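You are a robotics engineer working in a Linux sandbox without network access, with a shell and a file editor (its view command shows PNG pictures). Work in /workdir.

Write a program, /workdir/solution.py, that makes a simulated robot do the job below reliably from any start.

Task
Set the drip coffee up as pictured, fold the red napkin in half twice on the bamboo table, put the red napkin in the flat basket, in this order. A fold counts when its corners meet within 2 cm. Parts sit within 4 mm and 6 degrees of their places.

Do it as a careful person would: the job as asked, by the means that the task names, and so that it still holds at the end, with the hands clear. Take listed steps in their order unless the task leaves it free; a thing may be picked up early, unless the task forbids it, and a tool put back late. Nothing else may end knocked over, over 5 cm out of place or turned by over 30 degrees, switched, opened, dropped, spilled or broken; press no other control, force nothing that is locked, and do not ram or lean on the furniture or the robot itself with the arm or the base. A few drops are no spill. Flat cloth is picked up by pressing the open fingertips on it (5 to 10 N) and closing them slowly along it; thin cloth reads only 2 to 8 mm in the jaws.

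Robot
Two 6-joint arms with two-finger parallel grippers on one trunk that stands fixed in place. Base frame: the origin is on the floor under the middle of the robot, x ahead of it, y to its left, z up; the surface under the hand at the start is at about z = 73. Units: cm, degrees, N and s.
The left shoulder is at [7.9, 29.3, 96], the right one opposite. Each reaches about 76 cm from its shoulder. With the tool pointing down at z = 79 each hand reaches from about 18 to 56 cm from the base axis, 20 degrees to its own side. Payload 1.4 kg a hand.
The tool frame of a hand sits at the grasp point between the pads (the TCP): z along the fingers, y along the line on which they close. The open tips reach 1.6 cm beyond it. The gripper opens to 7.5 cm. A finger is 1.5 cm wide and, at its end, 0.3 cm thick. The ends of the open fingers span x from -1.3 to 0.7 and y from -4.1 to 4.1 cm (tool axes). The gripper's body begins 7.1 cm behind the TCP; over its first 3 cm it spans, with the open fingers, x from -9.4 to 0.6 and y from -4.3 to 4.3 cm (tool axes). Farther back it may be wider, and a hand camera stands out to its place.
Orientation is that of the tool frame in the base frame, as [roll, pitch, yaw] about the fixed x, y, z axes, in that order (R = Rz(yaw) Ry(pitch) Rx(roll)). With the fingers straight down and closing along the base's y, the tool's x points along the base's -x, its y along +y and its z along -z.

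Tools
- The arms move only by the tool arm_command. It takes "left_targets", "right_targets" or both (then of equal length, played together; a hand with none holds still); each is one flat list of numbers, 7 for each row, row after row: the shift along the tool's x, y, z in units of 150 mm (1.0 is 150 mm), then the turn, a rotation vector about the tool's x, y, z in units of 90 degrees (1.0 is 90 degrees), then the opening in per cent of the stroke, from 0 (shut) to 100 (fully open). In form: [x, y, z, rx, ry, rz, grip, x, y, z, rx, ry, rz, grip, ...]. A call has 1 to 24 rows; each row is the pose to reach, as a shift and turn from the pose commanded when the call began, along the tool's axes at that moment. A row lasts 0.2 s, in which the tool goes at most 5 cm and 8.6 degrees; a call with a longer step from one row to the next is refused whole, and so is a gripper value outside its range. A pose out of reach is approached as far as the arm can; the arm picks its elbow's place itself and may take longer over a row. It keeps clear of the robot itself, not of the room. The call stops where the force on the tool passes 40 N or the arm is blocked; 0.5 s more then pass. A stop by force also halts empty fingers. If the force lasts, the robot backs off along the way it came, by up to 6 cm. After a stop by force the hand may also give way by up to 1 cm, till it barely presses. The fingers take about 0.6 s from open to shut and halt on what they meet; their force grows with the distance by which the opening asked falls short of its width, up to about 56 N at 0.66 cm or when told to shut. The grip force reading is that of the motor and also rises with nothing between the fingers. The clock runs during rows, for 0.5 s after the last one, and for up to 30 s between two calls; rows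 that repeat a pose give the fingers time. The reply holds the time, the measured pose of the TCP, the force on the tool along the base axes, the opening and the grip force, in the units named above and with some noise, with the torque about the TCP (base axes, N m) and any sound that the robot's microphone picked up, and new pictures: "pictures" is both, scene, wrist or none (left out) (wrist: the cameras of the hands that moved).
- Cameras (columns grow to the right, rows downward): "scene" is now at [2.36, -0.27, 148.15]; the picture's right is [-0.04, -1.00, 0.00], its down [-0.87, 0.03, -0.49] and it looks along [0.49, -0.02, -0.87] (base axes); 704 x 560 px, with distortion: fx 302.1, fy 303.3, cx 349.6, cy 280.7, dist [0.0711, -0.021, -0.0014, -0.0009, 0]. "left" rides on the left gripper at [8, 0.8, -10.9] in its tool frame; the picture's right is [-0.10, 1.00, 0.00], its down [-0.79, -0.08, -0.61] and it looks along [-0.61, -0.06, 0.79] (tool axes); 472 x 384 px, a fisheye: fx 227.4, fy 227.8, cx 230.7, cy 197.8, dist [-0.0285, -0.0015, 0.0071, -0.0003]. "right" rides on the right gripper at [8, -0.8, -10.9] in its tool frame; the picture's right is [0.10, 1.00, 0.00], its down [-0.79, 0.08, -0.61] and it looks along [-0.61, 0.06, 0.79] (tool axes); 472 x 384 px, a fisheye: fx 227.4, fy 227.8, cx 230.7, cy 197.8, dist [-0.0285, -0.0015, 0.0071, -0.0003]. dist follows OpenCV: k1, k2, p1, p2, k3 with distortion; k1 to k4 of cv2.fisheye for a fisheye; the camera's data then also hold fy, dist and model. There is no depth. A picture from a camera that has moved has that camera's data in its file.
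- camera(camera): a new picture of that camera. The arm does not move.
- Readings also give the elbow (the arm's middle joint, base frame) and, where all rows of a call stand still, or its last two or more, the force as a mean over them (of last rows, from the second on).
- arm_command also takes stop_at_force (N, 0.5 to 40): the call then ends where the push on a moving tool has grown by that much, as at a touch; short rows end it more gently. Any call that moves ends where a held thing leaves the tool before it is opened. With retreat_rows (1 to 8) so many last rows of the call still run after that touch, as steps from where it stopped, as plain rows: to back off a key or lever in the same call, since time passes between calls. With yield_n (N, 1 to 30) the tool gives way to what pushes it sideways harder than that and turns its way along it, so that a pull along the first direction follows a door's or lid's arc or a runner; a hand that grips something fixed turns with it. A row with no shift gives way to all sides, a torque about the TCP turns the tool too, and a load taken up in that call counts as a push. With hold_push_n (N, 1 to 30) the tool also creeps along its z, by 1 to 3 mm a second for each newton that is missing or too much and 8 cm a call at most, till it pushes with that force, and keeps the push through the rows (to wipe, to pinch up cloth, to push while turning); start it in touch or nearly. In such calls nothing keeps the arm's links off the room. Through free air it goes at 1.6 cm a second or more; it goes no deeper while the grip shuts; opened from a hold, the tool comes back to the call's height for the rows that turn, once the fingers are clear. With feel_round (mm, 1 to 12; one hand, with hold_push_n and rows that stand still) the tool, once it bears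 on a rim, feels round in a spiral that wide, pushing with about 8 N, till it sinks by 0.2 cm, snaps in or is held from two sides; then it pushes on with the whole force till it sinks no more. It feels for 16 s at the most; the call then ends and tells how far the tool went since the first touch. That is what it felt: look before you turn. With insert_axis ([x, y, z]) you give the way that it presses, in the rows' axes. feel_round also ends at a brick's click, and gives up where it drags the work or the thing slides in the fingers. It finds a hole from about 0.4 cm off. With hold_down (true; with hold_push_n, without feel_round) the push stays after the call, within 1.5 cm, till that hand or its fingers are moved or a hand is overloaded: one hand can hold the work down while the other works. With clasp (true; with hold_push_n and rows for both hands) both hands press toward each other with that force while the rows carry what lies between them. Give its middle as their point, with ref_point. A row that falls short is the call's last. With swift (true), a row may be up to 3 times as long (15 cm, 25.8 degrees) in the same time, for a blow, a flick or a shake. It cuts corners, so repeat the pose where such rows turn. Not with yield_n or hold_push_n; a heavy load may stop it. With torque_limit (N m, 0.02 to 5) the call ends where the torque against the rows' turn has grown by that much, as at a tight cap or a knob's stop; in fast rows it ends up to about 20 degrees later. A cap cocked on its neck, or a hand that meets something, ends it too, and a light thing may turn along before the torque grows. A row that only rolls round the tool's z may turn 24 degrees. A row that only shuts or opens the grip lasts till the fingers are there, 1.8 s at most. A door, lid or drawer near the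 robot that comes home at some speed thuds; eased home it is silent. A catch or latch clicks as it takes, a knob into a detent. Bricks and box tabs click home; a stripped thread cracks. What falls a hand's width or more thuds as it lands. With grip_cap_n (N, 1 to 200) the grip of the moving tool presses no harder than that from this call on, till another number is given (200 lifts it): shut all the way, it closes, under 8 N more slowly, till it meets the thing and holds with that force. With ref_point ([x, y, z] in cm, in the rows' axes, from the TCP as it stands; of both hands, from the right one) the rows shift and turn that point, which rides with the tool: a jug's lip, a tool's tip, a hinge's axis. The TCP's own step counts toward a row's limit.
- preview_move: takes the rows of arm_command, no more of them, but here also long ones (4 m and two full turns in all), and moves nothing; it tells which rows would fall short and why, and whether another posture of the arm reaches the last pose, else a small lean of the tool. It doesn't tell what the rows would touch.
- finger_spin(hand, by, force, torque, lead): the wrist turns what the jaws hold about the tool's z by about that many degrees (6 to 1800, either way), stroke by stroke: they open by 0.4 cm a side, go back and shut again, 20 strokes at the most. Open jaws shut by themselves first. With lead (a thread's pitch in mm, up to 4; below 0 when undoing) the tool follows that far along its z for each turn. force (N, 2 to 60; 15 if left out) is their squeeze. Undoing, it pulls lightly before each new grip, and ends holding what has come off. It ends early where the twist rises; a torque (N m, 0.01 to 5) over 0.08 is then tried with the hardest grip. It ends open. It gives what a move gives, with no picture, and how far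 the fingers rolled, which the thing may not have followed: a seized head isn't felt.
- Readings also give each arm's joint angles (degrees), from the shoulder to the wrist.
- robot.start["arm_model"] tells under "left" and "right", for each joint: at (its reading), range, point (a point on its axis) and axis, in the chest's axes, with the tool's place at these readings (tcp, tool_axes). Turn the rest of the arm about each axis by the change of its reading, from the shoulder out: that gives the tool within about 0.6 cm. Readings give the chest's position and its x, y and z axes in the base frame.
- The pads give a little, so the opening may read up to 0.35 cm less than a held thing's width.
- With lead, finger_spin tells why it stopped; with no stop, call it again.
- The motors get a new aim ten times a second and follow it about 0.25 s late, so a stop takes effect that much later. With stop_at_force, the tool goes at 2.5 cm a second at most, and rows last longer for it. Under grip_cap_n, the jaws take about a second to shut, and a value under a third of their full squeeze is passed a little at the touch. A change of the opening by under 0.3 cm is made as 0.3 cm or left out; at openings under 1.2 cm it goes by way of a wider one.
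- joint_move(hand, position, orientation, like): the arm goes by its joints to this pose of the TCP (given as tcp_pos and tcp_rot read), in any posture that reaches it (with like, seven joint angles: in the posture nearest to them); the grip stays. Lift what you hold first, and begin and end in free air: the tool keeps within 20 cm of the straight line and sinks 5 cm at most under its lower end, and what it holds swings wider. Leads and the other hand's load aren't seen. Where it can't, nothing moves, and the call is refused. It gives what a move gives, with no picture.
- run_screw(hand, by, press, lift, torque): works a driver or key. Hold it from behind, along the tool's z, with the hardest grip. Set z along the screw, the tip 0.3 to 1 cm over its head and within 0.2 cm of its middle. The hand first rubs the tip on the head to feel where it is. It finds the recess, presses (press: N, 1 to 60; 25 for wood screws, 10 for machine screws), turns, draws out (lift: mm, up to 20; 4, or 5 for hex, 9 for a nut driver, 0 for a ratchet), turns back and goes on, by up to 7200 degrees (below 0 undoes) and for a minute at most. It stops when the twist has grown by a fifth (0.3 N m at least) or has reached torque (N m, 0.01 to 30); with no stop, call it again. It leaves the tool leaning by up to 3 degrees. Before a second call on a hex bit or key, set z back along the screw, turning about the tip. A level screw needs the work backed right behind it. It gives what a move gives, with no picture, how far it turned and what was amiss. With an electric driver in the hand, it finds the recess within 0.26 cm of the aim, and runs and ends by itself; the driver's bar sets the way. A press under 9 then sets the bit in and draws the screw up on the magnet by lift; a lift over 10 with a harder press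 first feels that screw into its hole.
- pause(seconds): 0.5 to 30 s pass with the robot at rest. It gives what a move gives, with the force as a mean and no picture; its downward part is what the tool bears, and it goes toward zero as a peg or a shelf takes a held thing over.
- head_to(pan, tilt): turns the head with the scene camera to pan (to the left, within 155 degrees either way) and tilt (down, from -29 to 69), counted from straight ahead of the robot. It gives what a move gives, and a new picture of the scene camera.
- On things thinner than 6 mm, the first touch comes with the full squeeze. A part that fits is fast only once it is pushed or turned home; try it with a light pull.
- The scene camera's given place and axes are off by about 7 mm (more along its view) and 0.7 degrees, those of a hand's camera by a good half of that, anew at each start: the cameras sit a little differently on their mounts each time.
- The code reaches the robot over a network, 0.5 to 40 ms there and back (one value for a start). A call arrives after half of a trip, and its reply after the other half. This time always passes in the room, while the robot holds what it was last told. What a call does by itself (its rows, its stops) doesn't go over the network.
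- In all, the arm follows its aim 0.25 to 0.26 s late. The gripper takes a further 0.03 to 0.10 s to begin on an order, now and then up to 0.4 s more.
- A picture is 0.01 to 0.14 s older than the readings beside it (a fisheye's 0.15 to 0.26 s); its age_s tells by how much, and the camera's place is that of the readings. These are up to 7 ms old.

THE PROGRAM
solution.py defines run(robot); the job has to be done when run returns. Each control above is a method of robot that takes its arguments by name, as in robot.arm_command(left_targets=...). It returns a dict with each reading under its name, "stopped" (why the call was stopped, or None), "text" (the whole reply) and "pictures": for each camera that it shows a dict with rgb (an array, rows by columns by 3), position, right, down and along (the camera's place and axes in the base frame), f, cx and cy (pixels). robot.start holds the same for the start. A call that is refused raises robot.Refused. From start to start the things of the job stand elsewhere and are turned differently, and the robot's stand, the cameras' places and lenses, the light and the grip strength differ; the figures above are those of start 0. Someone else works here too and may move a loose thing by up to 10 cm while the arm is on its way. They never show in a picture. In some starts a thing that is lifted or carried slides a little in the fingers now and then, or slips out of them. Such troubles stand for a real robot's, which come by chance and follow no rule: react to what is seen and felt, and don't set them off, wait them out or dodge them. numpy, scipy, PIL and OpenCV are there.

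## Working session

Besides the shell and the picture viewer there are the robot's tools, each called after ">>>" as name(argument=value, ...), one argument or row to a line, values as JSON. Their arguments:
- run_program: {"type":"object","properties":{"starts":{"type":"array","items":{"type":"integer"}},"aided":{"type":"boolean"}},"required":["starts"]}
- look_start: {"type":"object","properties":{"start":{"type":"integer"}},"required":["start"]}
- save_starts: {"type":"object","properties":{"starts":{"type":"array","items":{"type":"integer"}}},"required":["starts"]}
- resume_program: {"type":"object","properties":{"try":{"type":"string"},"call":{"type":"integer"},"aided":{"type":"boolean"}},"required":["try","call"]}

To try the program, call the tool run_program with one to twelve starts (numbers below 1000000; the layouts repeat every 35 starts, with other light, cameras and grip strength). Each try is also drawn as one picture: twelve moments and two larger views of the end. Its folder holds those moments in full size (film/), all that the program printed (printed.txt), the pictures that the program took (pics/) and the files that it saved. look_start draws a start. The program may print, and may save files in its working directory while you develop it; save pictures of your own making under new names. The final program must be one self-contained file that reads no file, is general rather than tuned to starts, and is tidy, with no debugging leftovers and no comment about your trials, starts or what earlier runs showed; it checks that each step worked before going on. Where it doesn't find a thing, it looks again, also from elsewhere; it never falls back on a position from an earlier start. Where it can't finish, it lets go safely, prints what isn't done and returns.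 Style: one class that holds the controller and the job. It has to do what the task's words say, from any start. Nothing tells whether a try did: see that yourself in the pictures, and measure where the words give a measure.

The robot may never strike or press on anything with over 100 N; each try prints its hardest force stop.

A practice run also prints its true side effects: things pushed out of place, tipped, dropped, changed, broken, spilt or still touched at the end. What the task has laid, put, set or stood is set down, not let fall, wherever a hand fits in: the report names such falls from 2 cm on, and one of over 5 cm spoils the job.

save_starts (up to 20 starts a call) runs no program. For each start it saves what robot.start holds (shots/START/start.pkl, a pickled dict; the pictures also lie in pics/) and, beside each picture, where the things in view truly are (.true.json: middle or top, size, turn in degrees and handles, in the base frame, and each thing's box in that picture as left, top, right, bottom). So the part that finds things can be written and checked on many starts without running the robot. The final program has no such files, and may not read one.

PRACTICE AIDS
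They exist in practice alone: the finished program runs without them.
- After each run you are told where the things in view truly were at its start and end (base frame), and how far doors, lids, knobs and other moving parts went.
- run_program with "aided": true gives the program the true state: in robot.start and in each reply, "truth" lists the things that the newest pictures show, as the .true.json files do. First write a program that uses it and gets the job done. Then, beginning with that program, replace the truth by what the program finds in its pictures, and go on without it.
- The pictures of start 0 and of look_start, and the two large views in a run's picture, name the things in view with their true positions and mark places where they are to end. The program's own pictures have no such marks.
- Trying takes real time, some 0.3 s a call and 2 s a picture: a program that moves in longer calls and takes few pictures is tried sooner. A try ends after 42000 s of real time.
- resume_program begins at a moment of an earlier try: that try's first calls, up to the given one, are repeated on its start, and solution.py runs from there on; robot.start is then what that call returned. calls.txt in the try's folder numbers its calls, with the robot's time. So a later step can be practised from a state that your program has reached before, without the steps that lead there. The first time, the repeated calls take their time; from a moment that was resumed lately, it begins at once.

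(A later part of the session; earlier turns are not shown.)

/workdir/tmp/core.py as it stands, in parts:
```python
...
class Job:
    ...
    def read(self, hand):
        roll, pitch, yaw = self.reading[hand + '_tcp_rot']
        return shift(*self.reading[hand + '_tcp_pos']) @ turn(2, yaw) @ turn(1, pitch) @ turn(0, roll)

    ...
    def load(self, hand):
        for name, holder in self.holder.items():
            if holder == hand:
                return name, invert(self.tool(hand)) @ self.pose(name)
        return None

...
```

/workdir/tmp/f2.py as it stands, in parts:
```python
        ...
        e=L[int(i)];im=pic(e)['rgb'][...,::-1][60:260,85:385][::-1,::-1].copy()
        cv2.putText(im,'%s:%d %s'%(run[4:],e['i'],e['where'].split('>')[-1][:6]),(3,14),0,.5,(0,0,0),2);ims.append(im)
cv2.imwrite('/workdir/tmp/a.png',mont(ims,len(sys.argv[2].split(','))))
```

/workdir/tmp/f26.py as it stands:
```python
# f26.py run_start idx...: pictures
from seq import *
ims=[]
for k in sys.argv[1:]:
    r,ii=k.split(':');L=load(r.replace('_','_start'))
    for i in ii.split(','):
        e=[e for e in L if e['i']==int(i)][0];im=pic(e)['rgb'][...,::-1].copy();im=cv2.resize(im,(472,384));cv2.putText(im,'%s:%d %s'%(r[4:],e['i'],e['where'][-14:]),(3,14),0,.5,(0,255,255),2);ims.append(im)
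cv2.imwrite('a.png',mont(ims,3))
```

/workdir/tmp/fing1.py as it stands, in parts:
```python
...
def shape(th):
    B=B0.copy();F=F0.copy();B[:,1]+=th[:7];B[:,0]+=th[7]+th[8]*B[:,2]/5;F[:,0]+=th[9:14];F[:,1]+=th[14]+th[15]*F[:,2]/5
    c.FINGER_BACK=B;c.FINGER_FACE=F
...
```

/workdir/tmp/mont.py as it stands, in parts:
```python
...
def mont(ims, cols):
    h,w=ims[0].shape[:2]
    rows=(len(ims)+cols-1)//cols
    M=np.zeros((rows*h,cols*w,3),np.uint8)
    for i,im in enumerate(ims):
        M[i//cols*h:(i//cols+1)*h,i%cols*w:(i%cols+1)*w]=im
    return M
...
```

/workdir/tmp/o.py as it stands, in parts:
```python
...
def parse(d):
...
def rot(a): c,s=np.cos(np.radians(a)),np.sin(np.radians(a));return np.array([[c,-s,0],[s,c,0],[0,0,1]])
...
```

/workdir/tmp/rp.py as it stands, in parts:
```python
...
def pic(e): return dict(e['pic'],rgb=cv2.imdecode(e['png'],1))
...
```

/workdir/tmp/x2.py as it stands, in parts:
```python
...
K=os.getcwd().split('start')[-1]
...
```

```bash
cd /workdir/tmp && cat > o5.py <<'E'
from o import *
for run in sys.argv[1:]:
  for d in sorted(glob.glob('/workdir/runs/'+run+'*')):
    R=parse(d);L=open(d+'/out.txt').read().split('\n');K=[k for k,e in enumerate(R) if 'basket' in e['where']]
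    if not K: continue
    out=[]
    for k in K[2:]+[min(K[-1]+1,len(R)-1)]:
        e=R[k];D=(e['C']-e['C'][3])@rot(90);out.append('%s#%d %4.1f %4.1f'%(e['where'].split('>')[-1][:4],e['i'],D[1,0],D[2,0]))
    print(d[-4:],' | '.join(out))
    g=lambda l:np.array([float(x) for x in l.split('[')[1].split(']')[0].split()])
    H=[l for l in L if l[:1]=='#' and 'basket' in l];i=[n for n,l in enumerate(H) if 'press' in l][-1]
    print('      presses',sum('press' in l for l in H),'F',H[i].split('F ')[1][:20],'close',g(H[i+1])-g(H[i]),H[i+1].split('F ')[1][:70],'| c3 moved',(R[K[3]]['C'][3]-R[K[2]]['C'][3])[:2],[l[-50:] for l in L if l.startswith('@ pressed')][-1].split('z')[1])
E
python3 o5.py 052 053 | cut -c1-220
```

```text
1190 pinc#166  0.8  0.5 | pinc#167  0.7  0.4 | rise#168  0.8  0.4 | lead#169  0.7  0.4 | lead#170  0.1 -0.3 | lead#171  0.2 -0.2 | open#172  0.2 -0.2 | rise#173  0.2 -0.2 | surv#174  0.2 -0.2
      presses 3 F [-2.3, -1.5, 8.4] ga close [ 0.9  1.8 -0. ] [-0.9, -2.1, 8.6] gap 0.29 35.2  | c3 moved [ 0.  -0.8]  72.98 roll 0.5 [-0. 10.  0.]
1192 pinc#167  1.3  2.3 | pinc#168  1.3  1.7 | rise#169  1.3  1.7 | lead#170  1.3  1.5 | lead#171  1.1  0.8 | lead#172  1.1  0.9 | open#173  1.0  0.8 | rise#174  1.0  0.8 | surv#175  1.0  0.8
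      presses 4 F [-3.3, -1.7, 9.4] ga close [ 0.2  0.2 -0.1] [-0.2, -4.4, 8.8] gap 0.97 31.9  | c3 moved [ 0.3 -1.3]  73.07 roll 0.5 [-0. 10.  0.]
1196 pinc#164  0.0 -0.8 | pinc#165  0.1 -4.2 | rise#166  0.1 -4.0 | lead#167  0.2 -4.0 | lead#168  0.2 -3.8 | lead#169  0.2 -3.6 | open#170  0.2 -3.6 | rise#171  0.2 -3.6 | surv#172  0.2 -3.6
      presses 4 F [-1.8, -2.2, 10.3] g close [ 1.   1.5 -0. ] [-0.7, -2.2, 7.8] gap 0.17 31.0  | c3 moved [-0.1 -0.1]  73.04 roll 0.3 [-0. 10.  0.]
1198 pinc#211  0.5 -0.6 | pinc#212  0.6 -1.5 | rise#213  0.6 -1.4 | lead#214  0.6 -1.3 | lead#215  0.0 -1.7 | lead#216  0.0 -1.7 | open#217  0.1 -1.6 | rise#218  0.1 -1.6 | surv#219  0.1 -1.6
      presses 3 F [-1.6, -1.7, 9.0] ga close [ 0.6  1.7 -0. ] [-0.6, -2.0, 7.6] gap 0.29 32.4  | c3 moved [-0.8 -1. ]  72.96 roll 0.6 [-0. 10.  0.]
1202 pinc#167 -0.3 -1.1 | pinc#168 -0.2 -0.9 | rise#169 -0.1 -0.8 | lead#170 -0.1 -0.7 | lead#171 -0.6 -1.0 | lead#172 -0.5 -0.9 | open#173 -0.5 -0.9 | rise#174 -0.5 -0.9 | surv#175 -0.5 -0.9
      presses 4 F [-2.1, -1.7, 8.0] ga close [ 1.3  1.9 -0.1] [-2.1, -1.7, 6.6] gap 0.27 36.0  | c3 moved [ 0.  -0.8]  72.96 roll -0.3 [-0. 10.  0.]
1204 pinc#188  1.8  0.6 | pinc#189  1.4 -0.5 | rise#190  1.3 -0.5 | lead#191  1.7 -0.5 | lead#192  0.0 -1.5 | lead#193  0.0 -1.4 | open#194  0.1 -1.2 | rise#195  0.1 -1.2 | surv#196  0.1 -1.2
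      presses 3 F [-2.1, -1.7, 8.1] ga close [ 0.9  1.7 -0.1] [-0.3, -2.4, 8.1] gap 0.29 31.4  | c3 moved [-0.1 -0.5]  73.08 roll -0.0 [-0. 10.  0.]
1206 pinc#151 -0.6 -0.4 | pinc#152 -0.6 -0.5 | rise#153 -0.6 -0.4 | lead#154 -0.8 -0.5 | lead#155 -1.0 -0.8 | lead#156 -1.0 -0.7 | open#157 -1.0 -0.7 | rise#158 -1.0 -0.7 | surv#159 -1.0 -0.7
      presses 4 F [-1.9, -1.2, 8.1] ga close [ 1.1  1.9 -0. ] [-0.8, -1.5, 6.2] gap 0.27 31.8  | c3 moved [ 0.  -0.1]  72.99 roll -0.3 [-0. 10.  0.]
1209 pinc#162  0.8 -0.0 | pinc#163  0.9 -0.8 | rise#164  1.0 -0.6 | lead#165  0.9 -0.7 | lead#166  0.9 -1.1 | lead#167  0.9 -1.1 | open#168  0.9 -1.0 | rise#169  0.9 -1.0 | surv#170  0.9 -1.0
      presses 4 F [-1.7, -1.5, 9.7] ga close [ 0.9  1.7 -0. ] [-0.6, -2.2, 8.1] gap 0.2 32.1  | c3 moved [-0.6 -0.7]  73.00 roll 0.6 [-0. 10.  0.]
1212 pinc#176  1.6  1.0 | pinc#177  1.4  0.6 | rise#178  1.4  0.6 | lead#179  1.4  0.6 | lead#180  1.1  0.4 | lead#181  1.1  0.4 | open#182  1.2  0.4 | rise#183  1.2  0.4 | surv#184  1.2  0.4
      presses 4 F [-3.2, -2.3, 8.3] ga close [ 1.2  1.9 -0.1] [-0.6, -2.4, 7.9] gap 0.29 35.1  | c3 moved [ 0.1 -1.4]  72.96 roll -0.1 [-0. 10.  0.]
1215 pinc#162 -0.9 -1.0 | pinc#163 -0.4 -0.8 | rise#164 -0.5 -1.0 | lead#165 -0.9 -1.2 | lead#166 -1.3 -1.7 | lead#167 -1.1 -1.5 | open#168 -1.1 -1.3 | rise#169 -1.1 -1.3 | surv#170 -1.1 -1.3
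      presses 3 F [-3.9, -2.8, 8.4] ga close [1.2 2.1 0.1] [-2.7, -2.4, 8.3] gap 0.24 36.0  | c3 moved [2.4 0.2]  72.95 roll 0.2 [-0. 10.  0.]
1218 pinc#188 -2.3 -4.8 | pinc#189 -2.5 -7.0 | rise#190 -2.4 -6.8 | trav#191 -1.4 -6.4 | pinc#192 -1.4 -6.4 | pinc#193 -1.4 -6.4 | pinc#194 -1.8 -7.4 | rise#195 -2.1 -7.3 | trav#196 -1.6 -7.0 | pinc#197 -1.6 -7.0 | pinc#
      presses 7 F [-1.7, -0.3, 3.8] ga close [ 1.   1.9 -0.2] [-1.1, -2.3, 6.9] gap 0.18 31.1  | c3 moved [ 0.  -0.1]  72.99 roll 0.6 [-0. 10.  0.]
1226 pinc#171  2.5  2.3 | pinc#172  2.4  1.2 | rise#173  2.5  1.2 | lead#174  2.4  1.2 | lead#175  2.8  1.2 | lead#176  2.9  1.3 | open#177  2.9  1.4 | rise#178  2.9  1.4 | surv#179  2.9  1.4
      presses 3 F [-3.1, -1.7, 8.1] ga close [ 1.   2.4 -0. ] [-1.1, -2.1, 7.0] gap 0.18 35.8  | c3 moved [-0.2  0.2]  73.00 roll 0.0 [-0. 10.  0.]
1228 pinc#173  1.0 -0.2 | pinc#174  0.8 -1.0 | rise#175  0.9 -1.0 | lead#176  0.8 -1.2 | lead#177  1.3 -1.4 | lead#178  1.3 -1.3 | open#179  1.3 -1.1 | rise#180  1.3 -1.1 | surv#181  1.3 -1.1
      presses 3 F [-2.2, -1.6, 8.2] ga close [ 0.7  2.1 -0.1] [-1.4, -2.5, 7.2] gap 0.19 36.4  | c3 moved [-0.3  0.5]  72.95 roll 0.5 [-0. 10.  0.]
1229 pinc#197  1.1  0.8 | pinc#198  0.7  0.4 | rise#199  0.7  0.4 | lead#200  0.6  0.4 | lead#201  0.4  0.2 | lead#202  0.4  0.2 | open#203  0.5  0.3 | rise#204  0.5  0.3 | surv#205  0.5  0.3
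      presses 1 F [-1.8, -1.2, 1.7] ga close [ 1.1  2.6 -0.2] [-0.6, -1.0, 6.6] gap 0.27 35.9  | c3 moved [0.1 0.1]  72.84 roll -0.2 [-0. 10.  0.]
1234 pinc#209  0.7 -0.2 | pinc#210  0.2 -1.1 | rise#211  0.1 -1.1 | lead#212  0.1 -2.7 | lead#213  0.2 -1.5 | lead#214  0.2 -1.5 | open#215  0.2 -1.6 | rise#216  0.2 -1.6 | surv#217  0.2 -1.6
      presses 2 F [-2.0, -2.3, 5.0] ga close [ 1.7  2.6 -0.1] [-2.7, -1.8, 7.4] gap 0.18 35.8  | c3 moved [0.7 1.4]  72.92 roll 0.1 [-0. 10.  0.]
1236 pinc#132 -0.2 -1.0 | pinc#133 -0.1 -0.9 | trav#134 -0.1 -0.8 | pinc#135 -0.1 -0.8 | pinc#136 -0.1 -0.8 | pinc#137 -0.2 -1.3 | rise#138 -0.2 -1.2 | trav#139 -0.2 -1.1 | pinc#140 -0.2 -1.1 | pinc#141 -0.2 -1.1 | pinc#
      presses 12 F [-2.2, -1.5, 8.3] ga close [0.3 1.6 0. ] [-0.8, -2.7, 7.7] gap 0.17 34.0  | c3 moved [1.  2.2]  72.98 roll 0.5 [-1.95  8.55  0.  ]
1242 pinc#175  0.3 -0.5 | pinc#176  0.2 -1.2 | rise#177  0.2 -1.0 | lead#178  0.4 -1.5 | lead#179  0.0 -2.1 | lead#180  0.0 -2.1 | open#181  0.0 -2.2 | rise#182  0.0 -2.2 | surv#183  0.0 -2.2
      presses 4 F [-3.4, -1.7, 8.1] ga close [1.6 2.6 0. ] [-0.8, -2.7, 8.6] gap 0.29 37.2  | c3 moved [-1.1 -0.5]  72.90 roll 0.2 [-0. 10.  0.]
1245 pinc#238  0.9 -5.2 | pinc#239  0.6 -5.8 | rise#240  0.7 -5.5 | lead#241  0.6 -6.0 | lead#242 -0.1 -1.7 | lead#243 -0.0 -1.7 | lead#243 -0.0 -1.7
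      presses 4 F [-1.7, -1.3, 9.6] ga close [0.7 2.6 0. ] [-0.6, -1.3, 8.3] gap 0.26 37.0  | c3 moved [-0.8 -0.9]  73.11 roll 0.1 [-0. 10.  0.]
1246 pinc#188  0.9 -1.9 | pinc#189  0.8 -2.5 | rise#190  0.8 -2.3 | lead#191  0.8 -2.5 | lead#192  1.1 -2.5 | lead#193  1.1 -2.5 | open#194  1.1 -2.4 | rise#195  1.1 -2.4 | surv#196  1.1 -2.4
      presses 5 F [-2.8, -1.8, 9.0] ga close [ 1.1  2.3 -0.1] [-1.5, -2.2, 7.2] gap 0.19 34.7  | c3 moved [-1.1 -0.3]  72.97 roll 0.5 [-0. 10.  0.]
1255 pinc#175 -0.8 -1.3 | pinc#176 -0.8 -1.8 | rise#177 -0.8 -1.8 | lead#178 -0.5 -2.5 | lead#179 -0.8 -3.0 | lead#180 -0.8 -3.0 | open#181 -0.8 -2.9 | rise#182 -0.8 -2.9 | surv#183 -0.8 -2.9
      presses 3 F [-2.7, -2.0, 8.0] ga close [ 1.9  2.6 -0.1] [-1.5, -1.3, 6.7] gap 0.17 31.2  | c3 moved [-2.   0.1]  72.96 roll -0.3 [-0. 10.  0.]
1258 pinc#186  0.7 -0.1 | pinc#187  0.2 -0.7 | rise#188  0.3 -0.5 | lead#189  0.3 -0.5 | lead#190 -0.1 -1.0 | lead#191 -0.0 -0.9 | open#192 -0.0 -0.9 | rise#193 -0.0 -0.9 | surv#194 -0.0 -0.9
      presses 4 F [-2.2, -1.7, 8.4] ga close [ 0.9  2.4 -0. ] [-0.3, -2.2, 7.1] gap 0.28 33.7  | c3 moved [-0.7 -1.1]  72.95 roll 0.1 [-0. 10.  0.]
```

```bash
cd /workdir/tmp && cat > f80.py <<'E'
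# f80.py run_start:idx,... : zoom on the fingertips
from seq import *
ims=[]
for k in sys.argv[2:]:
    r,ii=k.split(':');L=load(r.replace('_','_start'))
    for i in ii.split(','):
        e=[e for e in L if e['i']==int(i)][0];im=pic(e)['rgb'][...,::-1].copy();h,w=im.shape[:2]
        im=cv2.resize(im[h//2-95:h//2+85,w//2-130:w//2+130],(364,252),interpolation=cv2.INTER_CUBIC);cv2.putText(im,'%s:%d %s'%(r[4:],e['i'],e['where'][-12:]),(3,14),0,.5,(0,255,255),2);ims.append(im)
cv2.imwrite('a.png',mont(ims,int(sys.argv[1])))
E
python3 f80.py 4 053_1255:175,176,177,179 053_1226:171,172,173,175 053_1242:175,176,177,179 053_1229:197,198,199,201; grep -h "deep4\|deep" src_v2[0-3]/45_cloth.py src_v2[0-3]/70_napkin.py | grep -i "4:\|deep4" | cut -c1-200; for r in 048 049 051; do head -qn1 ../runs/${r}_*/out.txt | cut -c1-10 >/dev/null; grep -h "^{" ../runs/${r}_*/out.txt | sort | uniq -c | cut -c1-200; done
```

```text
     12 {'coffee': 1, 'cap': 900}
      4 {'deep3': 1.4, 'end3': 5.7}
      4 {'deep3': 2.0, 'end3': 5.3}
      4 {'deep3': 2.6, 'end3': 4.9}
     12 {'coffee': 0}
```

View /workdir/tmp/a.png

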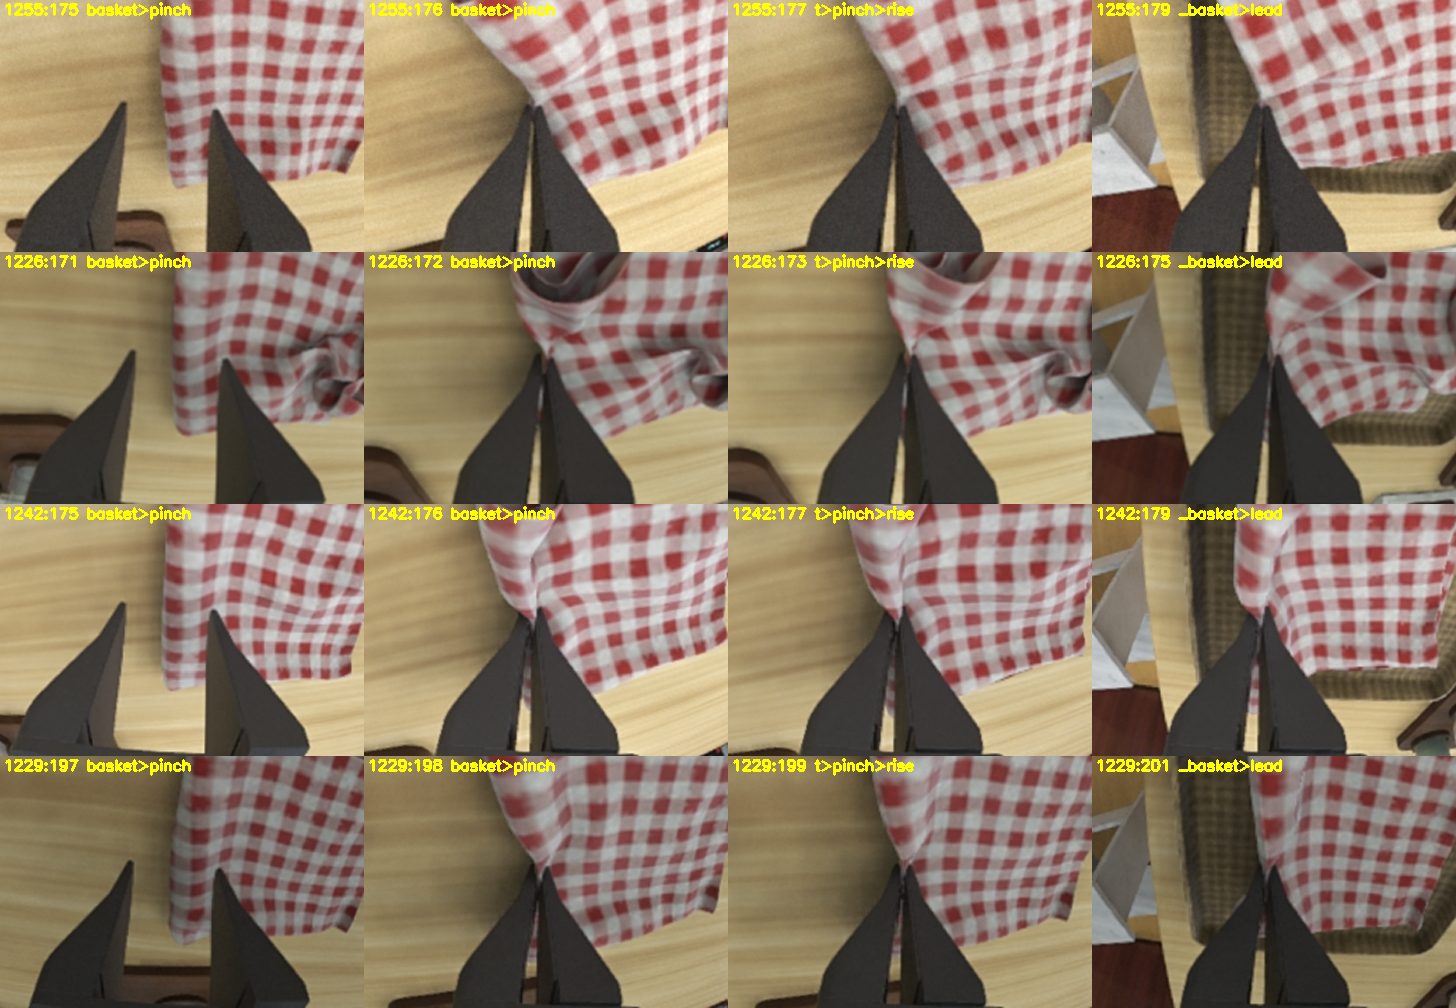

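```bash
cd /workdir/tmp && cat > o6.py <<'E'
from o import *
for run in sys.argv[1:]:
  for d in sorted(glob.glob('/workdir/runs/'+run+'*')):
    R=parse(d);T=open(d+'/out.txt').read();L=T.split('\n')
    K=[k for k,e in enumerate(R) if e['last'] in('second_fold','swivel','draw_into_basket') and e['cam']=='r' and ('basket' in e['where'] or 'stow' in e['where'] or 'carry' in e['where'])]
    K2=[k for k in K if R[k]['where'].endswith('pinch>rise')]
    if not K2 or norm(R[-1]['C'][0]-R[-1]['C'][1])>20: continue
    f=lambda e:((e['C']-e['C'][3])@rot(90))[:3,:2]
    a,b,c=f(R[K2[0]-2]),f(R[K2[-1]]),f(R[-1]);g=[l for l in L if l[:1]=='#' and 'pinch>rise r' in l][-1].split('gap')[1]
    print(d[-13:-10],d[-4:],([l for l in L if l[:1]=='{']+[''])[0][:14],'gap',g[:11],'n',len(K2),'pinch du',(b-a)[:,0],'dv',(b-a)[:,1],'| total du',(c-a)[:,0],'dv',(c-a)[:,1],'| end MAX %.1f from %.1f'%tuple(norm(e['C'][:,None]-e['C'],axis=2).max() for e in(R[-1],R[K2[0]-2])))
E
python3 o6.py 048 049 051 052 053 | cut -c1-220
```

```text
048 1051 {'coffee': 1,  gap  0.29 34.7  n 1 pinch du [ 0.  -0.4 -0.7] dv [ 0.1 -0.6 -0.7] | total du [-0.4 -0.7 -1. ] dv [ 0.  -0.8 -1. ] | end MAX 1.8 from 1.5
048 1053 {'coffee': 1,  gap  0.24 33.9  n 1 pinch du [ 0.1  0.1 -1.5] dv [ 0.  -0.2 -0.9] | total du [-0.2  0.1 -1.8] dv [-0.  -0.6 -0.8] | end MAX 3.7 from 2.5
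048 1060 {'coffee': 1,  gap  1.05 29.6  n 1 pinch du [ 0.  -0.3 -1.2] dv [ 0.  -0.1 -0. ] | total du [ 0.2 -0.3 -2.6] dv [ 0.  -0.4  1. ] | end MAX 3.3 from 1.0
048 1061 {'coffee': 1,  gap  0.25 33.7  n 1 pinch du [ 0.9 -0.1 -0. ] dv [ 0.6 -0.3 -0.8] | total du [-0.8 -0.5 -0.3] dv [0.9 0.1 0. ] | end MAX 5.4 from 6.4
048 1063 {'coffee': 1,  gap  0.26 33.8  n 1 pinch du [ 0.   0.1 -0.9] dv [ 0.  -0.4 -0.4] | total du [-0.5 -0.5 -1.3] dv [-0.1 -1.  -0.4] | end MAX 2.3 from 1.6
048 1070 {'coffee': 1,  gap  0.27 33.0  n 1 pinch du [ 0.  -0.3 -0.6] dv [-0.1 -0.2 -0.3] | total du [-1.3 -1.7 -1.2] dv [ 0.4 -0.1  0.1] | end MAX 3.5 from 3.7
048 1076 {'coffee': 1,  gap  0.26 29.9  n 1 pinch du [-0.1 -0.5 -1. ] dv [-0.1 -0.9 -0.6] | total du [-0.6 -0.9 -1.3] dv [-0.1 -1.2 -0.8] | end MAX 2.4 from 2.4
048 1078 {'coffee': 1,  gap  0.24 28.8  n 1 pinch du [ 0.1 -0.1 -2.3] dv [ 0.1 -0.4 -0.4] | total du [-0.2 -0.6 -3. ] dv [-0.  -0.7  0.1] | end MAX 4.2 from 1.6
048 1083 {'coffee': 1,  gap  0.87 31.5  n 1 pinch du [ 0.1 -0.1 -1.4] dv [ 0.1 -0.1 -0. ] | total du [-0.2  0.  -2.3] dv [ 0.1 -0.2  1.6] | end MAX 4.7 from 1.8
/04 t846 {'coffee': 1,  gap  1.18 28.3  n 1 pinch du [0.1 0.1 0.2] dv [ 0.1  0.  -0.1] | total du [-0.3 -0.1  0. ] dv [-0.  -0.3 -0.2] | end MAX 2.5 from 2.8
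/04 t864 {'coffee': 1,  gap  1.05 27.7  n 1 pinch du [-0.2 -0.4 -1.2] dv [ 0.1  0.3 -0. ] | total du [ 0.1 -0.9 -1.7] dv [ 0.  -0.5 -0.9] | end MAX 2.8 from 2.7
049 1085 {'deep3': 1.4, gap  0.2 34.4  n 1 pinch du [0.1 0.1 0.9] dv [ 0.2  0.  -0.4] | total du [0.1 0.2 2.5] dv [ 0.1  0.  -0.6] | end MAX 14.4 from 15.8
049 1090 {'deep3': 2.6, gap  0.26 36.1  n 1 pinch du [ 0.1 -0.6 -1. ] dv [ 0.  -0.2 -0.3] | total du [-0.1 -0.9 -1. ] dv [-0.1 -0.5 -0.8] | end MAX 1.7 from 1.7
049 1094 {'deep3': 2.0, gap  0.18 35.3  n 1 pinch du [-0.   0.1 -0.7] dv [ 0.  -0.  -0.1] | total du [ 0.1 -0.1 -0.4] dv [-0.1 -0.4 -0.4] | end MAX 3.4 from 2.9
049 1097 {'deep3': 2.6, gap  1.03 31.2  n 1 pinch du [-0.1 -0.2 -0.4] dv [ 0.1 -0.1 -0. ] | total du [ 0. -1. -2.] dv [0.1 0.1 0.5] | end MAX 2.2 from 1.7
049 1101 {'deep3': 1.4, gap  0.28 30.4  n 1 pinch du [-0.1 -0.4 -0.4] dv [ 0.1 -0.   0. ] | total du [-0.3 -0.7 -1. ] dv [0.2 0.2 0.6] | end MAX 1.6 from 1.4
049 1105 {'deep3': 2.0, gap  0.29 33.3  n 1 pinch du [ 0.  -0.1 -0.2] dv [ 0. -0. -0.] | total du [-0.6 -0.6 -0.9] dv [-0.1 -0.  -0. ] | end MAX 1.4 from 1.3
049 1113 {'deep3': 1.4, gap  0.19 31.2  n 1 pinch du [0.2 0.2 0.3] dv [ 0.1 -0.1 -1.1] | total du [0.6 0.5 4.6] dv [ 0.3 -0.3 -3.3] | end MAX 14.0 from 14.3
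049 1116 {'deep3': 2.0, gap  0.17 30.3  n 1 pinch du [-0.1 -0.1 -0.9] dv [ 0.  -0.2 -0.3] | total du [-0.5 -0.6 -1.5] dv [-0.1  0.  -0.9] | end MAX 4.4 from 3.5
049 1118 {'deep3': 2.6, gap  0.19 33.0  n 1 pinch du [ 0.1 -0.3 -1.4] dv [ 0.1 -0.9 -0.5] | total du [ 0.  -1.2 -2. ] dv [-0.1 -1.7 -0.4] | end MAX 3.4 from 2.6
051 1156 {'coffee': 0} gap  0.15 58.2  n 1 pinch du [ 0.2  0.3 -1.4] dv [0.1 0.1 1.5] | total du [0.8 1.1 1.6] dv [ 1.8  2.6 -3.5] | end MAX 5.8 from 2.6
051 1157 {'coffee': 0} gap  0.0 43.2  n 3 pinch du [0.1 0.  0.1] dv [0.  0.  0.2] | total du [0.1 0.  0.1] dv [0.  0.  0.2] | end MAX 2.9 from 2.9
051 1158 {'coffee': 0} gap  0.23 58.0  n 1 pinch du [ 0.1  0.1 -2.3] dv [0.  0.  1.4] | total du [ 0.4  0.8 -2.3] dv [-0.2 -0.7  0.3] | end MAX 6.2 from 3.0
051 1159 {'coffee': 0} gap  1.34 48.5  n 2 pinch du [-0.1 -0.2 -0.1] dv [0.1 0.2 0. ] | total du [-0.1 -0.2 -0.1] dv [0.1 0.1 0. ] | end MAX 1.6 from 1.8
051 1160 {'coffee': 0} gap  1.15 53.7  n 2 pinch du [ 0.2  0.  -0.1] dv [0.2 0.2 0.2] | total du [ 0.2 -0.   1. ] dv [0.6 0.4 0.2] | end MAX 2.5 from 2.9
051 1162 {'coffee': 0} gap  0.0 14.8  n 3 pinch du [ 0.  -0.1 -0.1] dv [-0.1 -0.2 -0.2] | total du [ 0.  -0.1 -0.1] dv [-0.1 -0.2 -0.2] | end MAX 2.3 from 2.5
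051 1164 {'coffee': 0} gap  0.16 58.3  n 1 pinch du [-0.  -0.3 -0.3] dv [ 0.1  0.4 -0.1] | total du [1.1 1.1 0.9] dv [-0.2 -1.  -2. ] | end MAX 5.8 from 4.5
051 1166 {'coffee': 0} gap  0.0 43.3  n 3 pinch du [0.1 0.1 0. ] dv [-0.1  0.   0. ] | total du [0.1 0.1 0. ] dv [-0.1  0.   0. ] | end MAX 2.6 from 2.6
051 1168 {'coffee': 0} gap  0.17 54.6  n 2 pinch du [-0.5 -0.5 -0.5] dv [-0.9 -1.3 -1.2] | total du [  0.7 -12.  -12.1] dv [  0.7  -9.6 -11.2] | end MAX 19.7 from 2.7
051 1172 {'coffee': 0} gap  0.1 60.2  n 1 pinch du [ 0.  0. -1.] dv [0.1 0.1 0.4] | total du [ 0.  -0.2 -1.7] dv [-0.2 -0.2 -0.9] | end MAX 3.1 from 2.2
051 1181 {'coffee': 0} gap  0.22 50.1  n 2 pinch du [ 0.  -0.2 -0.2] dv [0.2 0.  0.1] | total du [-0.3 -0.3 -0.3] dv [-0.  -0.6 -0.4] | end MAX 1.5 from 1.8
051 1185 {'coffee': 0} gap  0.16 50.6  n 1 pinch du [ 0.  -0.1 -1.1] dv [ 0.   0.  -0.3] | total du [-0.1  0.1 -1.4] dv [ 0.2 -0.2  0.2] | end MAX 1.9 from 1.4
052 1190  gap  0.29 33.9  n 1 pinch du [-0.  -0.  -0.1] dv [0.1 0.  0.4] | total du [-0.4 -0.6 -0.7] dv [ 0.1 -0.   0.7] | end MAX 1.5 from 2.0
052 1192  gap  0.9 32.6  n 1 pinch du [ 0.1 -0.  -0.6] dv [0.2 0.1 0.5] | total du [-0.  -0.3 -1.5] dv [-0.2 -0.2  0.6] | end MAX 1.6 from 2.6
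052 1196  gap  0.17 31.2  n 1 pinch du [ 0.1  0.1 -3.2] dv [ 0.  -0.1  1.5] | total du [ 0.4  0.2 -2.8] dv [-0.1 -0.1  2. ] | end MAX 5.0 from 1.6
052 1198  gap  0.26 30.8  n 1 pinch du [-0.2  0.1 -0.8] dv [0.  0.  0.1] | total du [ 0.  -0.4 -1. ] dv [0.1 0.3 0.6] | end MAX 2.0 from 1.8
052 1202  gap  0.27 35.5  n 1 pinch du [0.1 0.2 0.3] dv [0.1 0.1 0.1] | total du [ 0.1 -0.2  0.2] dv [0.1 0.2 0.1] | end MAX 1.9 from 2.0
052 1204  gap  0.28 30.8  n 1 pinch du [ 0.1 -0.5 -1.1] dv [ 0.1 -0.3 -0.4] | total du [-0.5 -1.7 -1.8] dv [ 0.3 -0.1 -0. ] | end MAX 2.7 from 3.1
052 1206  gap  0.27 31.3  n 1 pinch du [ 0.1  0.  -0. ] dv [0.  0.  0.2] | total du [-0.3 -0.4 -0.3] dv [0.1 0.1 0.3] | end MAX 2.2 from 2.2
052 1209  gap  0.2 32.1  n 1 pinch du [ 0.1  0.2 -0.6] dv [ 0.  -0.4 -0.3] | total du [-0.1  0.1 -1. ] dv [-0.1 -0.8  0.2] | end MAX 2.5 from 1.1
052 1212  gap  0.29 35.4  n 1 pinch du [ 0.  -0.2 -0.4] dv [-0.   0.1  0.1] | total du [-0.1 -0.4 -0.6] dv [-0.1 -0.1 -0.1] | end MAX 1.2 from 1.6
052 1215  gap  0.24 34.2  n 1 pinch du [ 0.6  0.4 -0. ] dv [0.5 0.7 0.8] | total du [-0.2 -0.2 -0.3] dv [0.7 0.8 0.8] | end MAX 2.5 from 2.4
052 1218  gap  0.18 31.1  n 3 pinch du [-0.   1.1 -1.8] dv [ 0.1 -0.8  0.1] | total du [-0.9  0.1 -4.5] dv [ 0.9 -7.4 -8.3] | end MAX 14.0 from 6.4
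053 1226  gap  0.18 36.0  n 1 pinch du [ 0.1  0.  -1.1] dv [0.1 0.3 0.3] | total du [ 0.7  0.4 -0.9] dv [-0.2  0.3  0.8] | end MAX 3.0 from 2.9
053 1228  gap  0.19 35.6  n 1 pinch du [ 0.  -0.1 -0.8] dv [ 0.1 -0.1 -0.1] | total du [ 0.   0.3 -0.9] dv [-0.  -0.8  0.1] | end MAX 2.4 from 1.6
053 1229  gap  0.27 35.7  n 1 pinch du [ 0.1 -0.4 -0.4] dv [-0.  -0.2 -0.2] | total du [-0.1 -0.6 -0.5] dv [-0.1 -0.3 -0.3] | end MAX 1.4 from 1.4
053 1234  gap  0.18 35.8  n 1 pinch du [ 0.3 -0.6 -0.9] dv [-0.1  0.4  0.4] | total du [ 1.5 -0.5 -1.4] dv [ 0.1  0.5 -1.7] | end MAX 6.5 from 6.9
053 1236  gap  0.17 32.8  n 3 pinch du [-0.  -0.2 -1.3] dv [-0.6  0.1 -0.3] | total du [0.2 1.3 0.2] dv [-0.2 -1.  -2.6] | end MAX 2.5 from 2.0
053 1242  gap  0.29 36.7  n 1 pinch du [ 0.1 -0.1 -0.5] dv [0.1 0.3 0.5] | total du [-0.  -0.3 -1.7] dv [0.1 0.3 0.6] | end MAX 2.9 from 1.7
053 1245  gap  0.26 37.1  n 1 pinch du [-0.  -0.2 -0.3] dv [ 0.2  0.2 -0.5] | total du [-0.1 -0.9  3.5] dv [0.1 0.4 0.3] | end MAX 2.6 from 6.2
053 1246  gap  0.19 34.9  n 1 pinch du [-0.1 -0.1 -0.4] dv [0.  0.1 0. ] | total du [ 0.   0.2 -0.5] dv [ 0.  -0.1  0. ] | end MAX 3.7 from 3.1
053 1255  gap  0.17 31.2  n 1 pinch du [ 0.2  0.  -0.5] dv [ 0.  -0.2 -0.4] | total du [ 0.2  0.  -1.6] dv [ 0.1 -0.2 -0.4] | end MAX 3.3 from 2.0
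053 1258  gap  0.28 33.2  n 1 pinch du [ 0.  -0.4 -0.4] dv [0.1 0.2 0.1] | total du [ 0.1 -0.7 -0.8] dv [0.1 0.1 0.2] | end MAX 1.3 from 1.0
```

```bash
cd /workdir/tmp && python3 - <<'E'
from o import *
for st,a,b in(('1234',108,136),('1245',212,231)):
    d='/workdir/runs/053_start'+st
    for e in parse(d):
        if a<=e['i']<=b and e['cam']!='r': print(st,e['i'],e['cam'],e['where'][-28:],*e['C'])
E
grep -n "@ gauge\|@ strain\|@ short" ../runs/053_start1234/out.txt | head -8
```

```text
1234 108 l first_fold>lead [71.2 16.7 30.9] [43.5  9.6 29.4] [42.   8.3  3.4] [70.8 16.7  3. ]
1234 110 l first_fold>lead [74.2 -2.4 12. ] [46.2 -7.6 11.3] [41.7  6.2  0.1] [71.1 13.3  0.1]
1234 112 l first_fold>lead [74.1 -2.5  8. ] [45.8 -4.3  6.4] [41.6  6.4  0.1] [71.2 12.9  0.1]
1234 114 l first_fold>lead [72.9  1.8  4.1] [44.9  0.7  3.5] [41.4  7.2  0.1] [71.2 12.7  0.1]
1234 116 l first_fold>lead [74.   0.   9.5] [46.7 -7.3 11.5] [39.7  5.6  0.1] [67.9 16.5  0.1]
1234 118 l first_fold>lead [71.9  0.2  4.6] [43.8 -4.8  6.4] [39.6  5.9  0.1] [68.2 15.5  0.1]
1234 120 l first_fold>lead [69.4  4.6  2.9] [42.1  0.6  3. ] [39.5  5.9  0.1] [68.1 15.4  0.1]
1234 122 l first_fold>lead [69.8  9.1  1.9] [41.7  3.7  2. ] [39.3  5.9  0.1] [67.4 17.1  0.1]
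1234 124 l first_fold>open_toward [69.  12.1  0.7] [41.5  4.9  1.4] [39.1  5.7  0.1] [66.8 17.8  0.1]
1234 126 l first_fold>retire>rise [69.  12.1  0.7] [41.5  4.9  1.4] [39.1  5.7  0.1] [66.8 17.8  0.1]
1234 128 l first_fold>flatten>travel [69.  12.1  0.7] [41.5  4.9  1.4] [39.1  5.7  0.1] [66.8 17.8  0.1]
1234 129 l first_fold>flatten>travel [69.  12.1  0.7] [41.5  4.9  1.4] [39.1  5.7  0.1] [66.8 17.8  0.1]
1234 130 l st_fold>flatten>smooth>touch [69.  12.1  0.7] [41.1  5.5  0.7] [39.1  5.7  0.1] [66.8 17.8  0.1]
1234 131 l st_fold>flatten>smooth>touch [69.  12.1  0.7] [40.9  5.7  0.3] [39.1  5.7  0.1] [66.8 17.8  0.1]
1234 132 l first_fold>flatten>smooth [67.3 12.7  0.8] [38.6  5.3  0.2] [37.4  5.   0.1] [64.6 17.8  0.1]
1234 133 l first_fold>flatten>rise [66.5 12.5  0.8] [37.7  5.2  0.2] [36.5  4.9  0.1] [63.9 17.7  0.1]
1234 134 s survey [66.5 12.5  0.8] [37.7  5.2  0.2] [36.5  4.9  0.1] [63.9 17.7  0.1]
1234 135 l _open_corner>draw_back>touch [66.5 12.5  0.8] [37.7  5.2  0.2] [36.5  4.9  0.1] [63.9 17.7  0.1]
1234 136 l _open_corner>draw_back>touch [66.6 12.5  0.8] [38.2  5.3  0.3] [36.8  5.1  0.1] [64.  17.6  0.1]
1245 213 l second_fold>lead [47.2 21.3  0.2] [43.2 19.6  4.6] [42.9 22.1  2.7] [46.7 21.7  0.1]
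1245 218 l second_fold>lead [47.2 21.5  0.1] [43.5 19.9  4.1] [43.  22.5  2.5] [46.7 21.7  0.1]
1245 219 l second_fold>open_toward [47.1 21.7  0.1] [45.8 20.3  3.5] [42.3 22.2  2.7] [46.7 21.7  0.1]
1245 220 l second_fold>rise [47.1 21.7  0.1] [47.1 20.5  2. ] [41.4 22.1  1.6] [46.7 21.7  0.1]
1245 221 l second_fold>smooth>touch [47.1 21.7  0.1] [47.1 20.5  2. ] [41.4 22.1  1.5] [46.7 21.7  0.1]
1245 222 l second_fold>smooth>touch [47.2 21.6  0.1] [47.3 20.4  2. ] [41.5 22.1  0.7] [46.9 21.6  0.1]
1245 223 l second_fold>smooth [47.3 21.5  0.1] [47.9 21.3  0.1] [41.7 21.7  0.9] [47.  21.3  0.1]
1245 224 l second_fold>rise [47.3 21.5  0.1] [48.  21.1  0.7] [41.7 21.8  0.6] [47.  21.3  0.1]
1245 225 l second_fold>smooth>touch [47.3 21.5  0.1] [48.  21.1  0.7] [41.7 21.8  0.6] [47.  21.3  0.1]
1245 226 l second_fold>smooth>touch [47.5 21.4  0.1] [48.1 21.   0.7] [42.  21.8  0.4] [47.2 21.2  0.1]
1245 227 l second_fold>smooth [47.5 21.2  0.1] [48.1 20.8  0.8] [42.  21.4  1.3] [47.2 20.9  0.1]
1245 228 l second_fold>retire>rise [47.5 21.2  0.1] [48.1 20.8  0.7] [42.  21.5  1.4] [47.2 20.9  0.1]
1245 229 s survey [47.5 21.2  0.1] [48.1 20.8  0.7] [42.  21.5  1.4] [47.2 20.9  0.1]
1245 230 s survey [47.5 21.2  0.1] [48.1 20.8  0.7] [42.  21.5  1.4] [47.2 20.9  0.1]
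1245 231 l line_up>swivel>travel [47.5 21.2  0.1] [48.1 20.8  0.7] [42.  21.5  1.4] [47.2 20.9  0.1]
312:@ gauge 0.00 obs 113 [0. 0. 0.]
322:@ gauge 0.00 obs 115 [0. 0. 0.]
340:@ gauge 1.00 obs 119 [-0.31  0.32 -1.08]
350:@ gauge 1.00 obs 121 [-0.08 -0.07 -0.19]
361:@ strain 0.90 obs 123 
362:@ strain 0.90 obs 123 
549:@ strain 2.18 obs 166 
557:@ strain 0.00 obs 168 
```

```bash
cd /workdir/tmp && python3 f26.py 053_1234:110,112,114,116,118,120,122,124,126,134 053_1245:218,220 && sed -n 296,368p ../runs/053_start1234/out.txt | grep -v "NAP\|obs" | cut -c1-150
```

```text
#148 t326 w1298 first_fold>lead r 28 [ 42.98  10.11 104.61] lag [ 0.74 -0.06  0.13] F [0.6, -0.1, -0.8] gap 0.18 35.4 
#150 t335 w1410 first_fold>lead l 27 [70.66 -2.33 83.95] lag [-0.75 -0.7  -0.45] F [-3.8, -0.8, 1.2] gap 0.18 57.5 
#150 t335 w1410 first_fold>lead r 27 [46.29 -6.98 85.77] lag [1.4  0.39 0.78] F [1.6, 1.0, -0.6] gap 0.18 35.5 
    hem l 6 from [71.09 14.63] by None
    hem r 6 from [41.25  9.37] by [ 0.31 -2.45  0.  ]
#151 t338 w1441 first_fold>lead l 8 [70.29 -2.52 80.21] lag [-0.4  -0.41 -0.02] F [-1.3, -0.8, -0.4] gap 0.18 58.2 
#151 t338 w1441 first_fold>lead r 8 [45.55 -3.87 80.96] lag [ 0.74 -0.13  0.14] F [0.5, 0.0, -1.1] gap 0.18 35.0 
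    hem l 6 from [71.4  12.18] by None
    hem l 6 from [71.4  12.18] by None
    hem r 3.0 from [41.56  6.92] by [-0.29  0.32  0.  ]
#152 t341 w1476 first_fold>lead l 12 [69.47  0.24 79.16] lag [-0.78 -0.52 -0.75] F [-2.8, 0.8, 1.0] gap 0.18 58.1 
#152 t341 w1476 first_fold>lead r 12 [44.23  1.84 78.27] lag [ 0.78 -0.02  0.63] F [1.1, 0.1, -0.1] gap 0.18 35.2 
    hem l 6 from [71.11 12.5 ] by None
#153 t348 w1532 first_fold>lead l 21 [ 67.35  15.74 102.59] lag [-0.79 -0.85 -0.98] F [-3.6, -0.8, -1.6] gap 0.18 58.3 
#153 t348 w1532 first_fold>lead r 21 [ 42.66  11.02 104.08] lag [1.08 0.   0.15] F [2.8, 1.6, 0.5] gap 0.18 35.2 
#155 t356 w1585 first_fold>lead l 27 [70.56 -2.74 84.39] lag [-0.84 -1.16 -0.04] F [-3.1, 0.0, 0.7] gap 0.18 58.0 
#155 t356 w1585 first_fold>lead r 27 [46.83 -6.74 85.92] lag [1.55 0.57 0.68] F [2.0, 0.4, -1.2] gap 0.18 35.5 
    hem l 6 from [71.09 14.63] by None
    hem r 6 from [41.25  9.37] by [-1.56 -2.93  0.  ]
#156 t359 w1606 first_fold>lead l 8 [68.4  -3.13 80.36] lag [-0.49 -0.49 -0.02] F [-1.5, -0.2, -0.1] gap 0.18 57.9 
#156 t359 w1606 first_fold>lead r 8 [43.68 -4.16 80.98] lag [ 0.7  -0.02  0.09] F [1.4, 0.5, 0.1] gap 0.18 35.1 
    hem l 6 from [69.53 11.7 ] by [1.03 1.23 0.  ]
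    hem l 6 from [69.53 11.7 ] by [-2.49 -0.63  0.  ]
    hem r 3.0 from [39.69  6.44] by [-0.43  0.44  0.  ]
#157 t363 w1638 first_fold>lead l 14 [65.74  2.42 77.21] lag [-0.12 -0.11 -0.34] F [-0.3, -1.0, -0.3] gap 0.18 57.9 
#157 t363 w1638 first_fold>lead r 14 [41.32  1.58 77.73] lag [-0.01  0.01  0.14] F [-0.1, -0.2, 0.3] gap 0.18 35.2 
    hem l 4 from [67.04 11.07] by [1.62 1.29 0.  ]
    hem l 4 from [67.04 11.07] by [1.11 1.07 0.  ]
    hem r 1.5 from [39.27  6.88] by [-0.3  0.4  0. ]
#158 t366 w1659 first_fold>lead l 8 [66.26  6.89 76.24] lag [-0.05 -0.34 -0.11] F [-0.2, 0.1, 0.3] gap 0.18 57.8 
#158 t366 w1659 first_fold>lead r 8 [41.    4.79 76.75] lag [ 0.34 -0.04  0.34] F [0.5, -1.4, 0.6] gap 0.18 35.4 
    hem l 2.0 from [68.15 12.14] by None
    hem r 1.5 from [38.96  7.28] by [-0.21  0.08  0.  ]
#159 t367 w1668 first_fold>lead l 1 [65.88  7.02 76.21] lag [ 0.06 -0.36 -0.12] F [-0.9, -0.3, -0.3] gap 0.18 57.8 
#159 t367 w1668 first_fold>lead r 1 [41.04  4.92 76.55] lag [ 0.16 -0.07  0.14] F [-0.8, -0.1, 0.9] gap 0.18 35.8 
#160 t368 w1675 first_fold>align>nudge l 1 [65.78  7.41 76.34] lag [-0.   -0.32 -0.13] F [2.0, -0.2, -0.6] gap 0.18 57.8 
```

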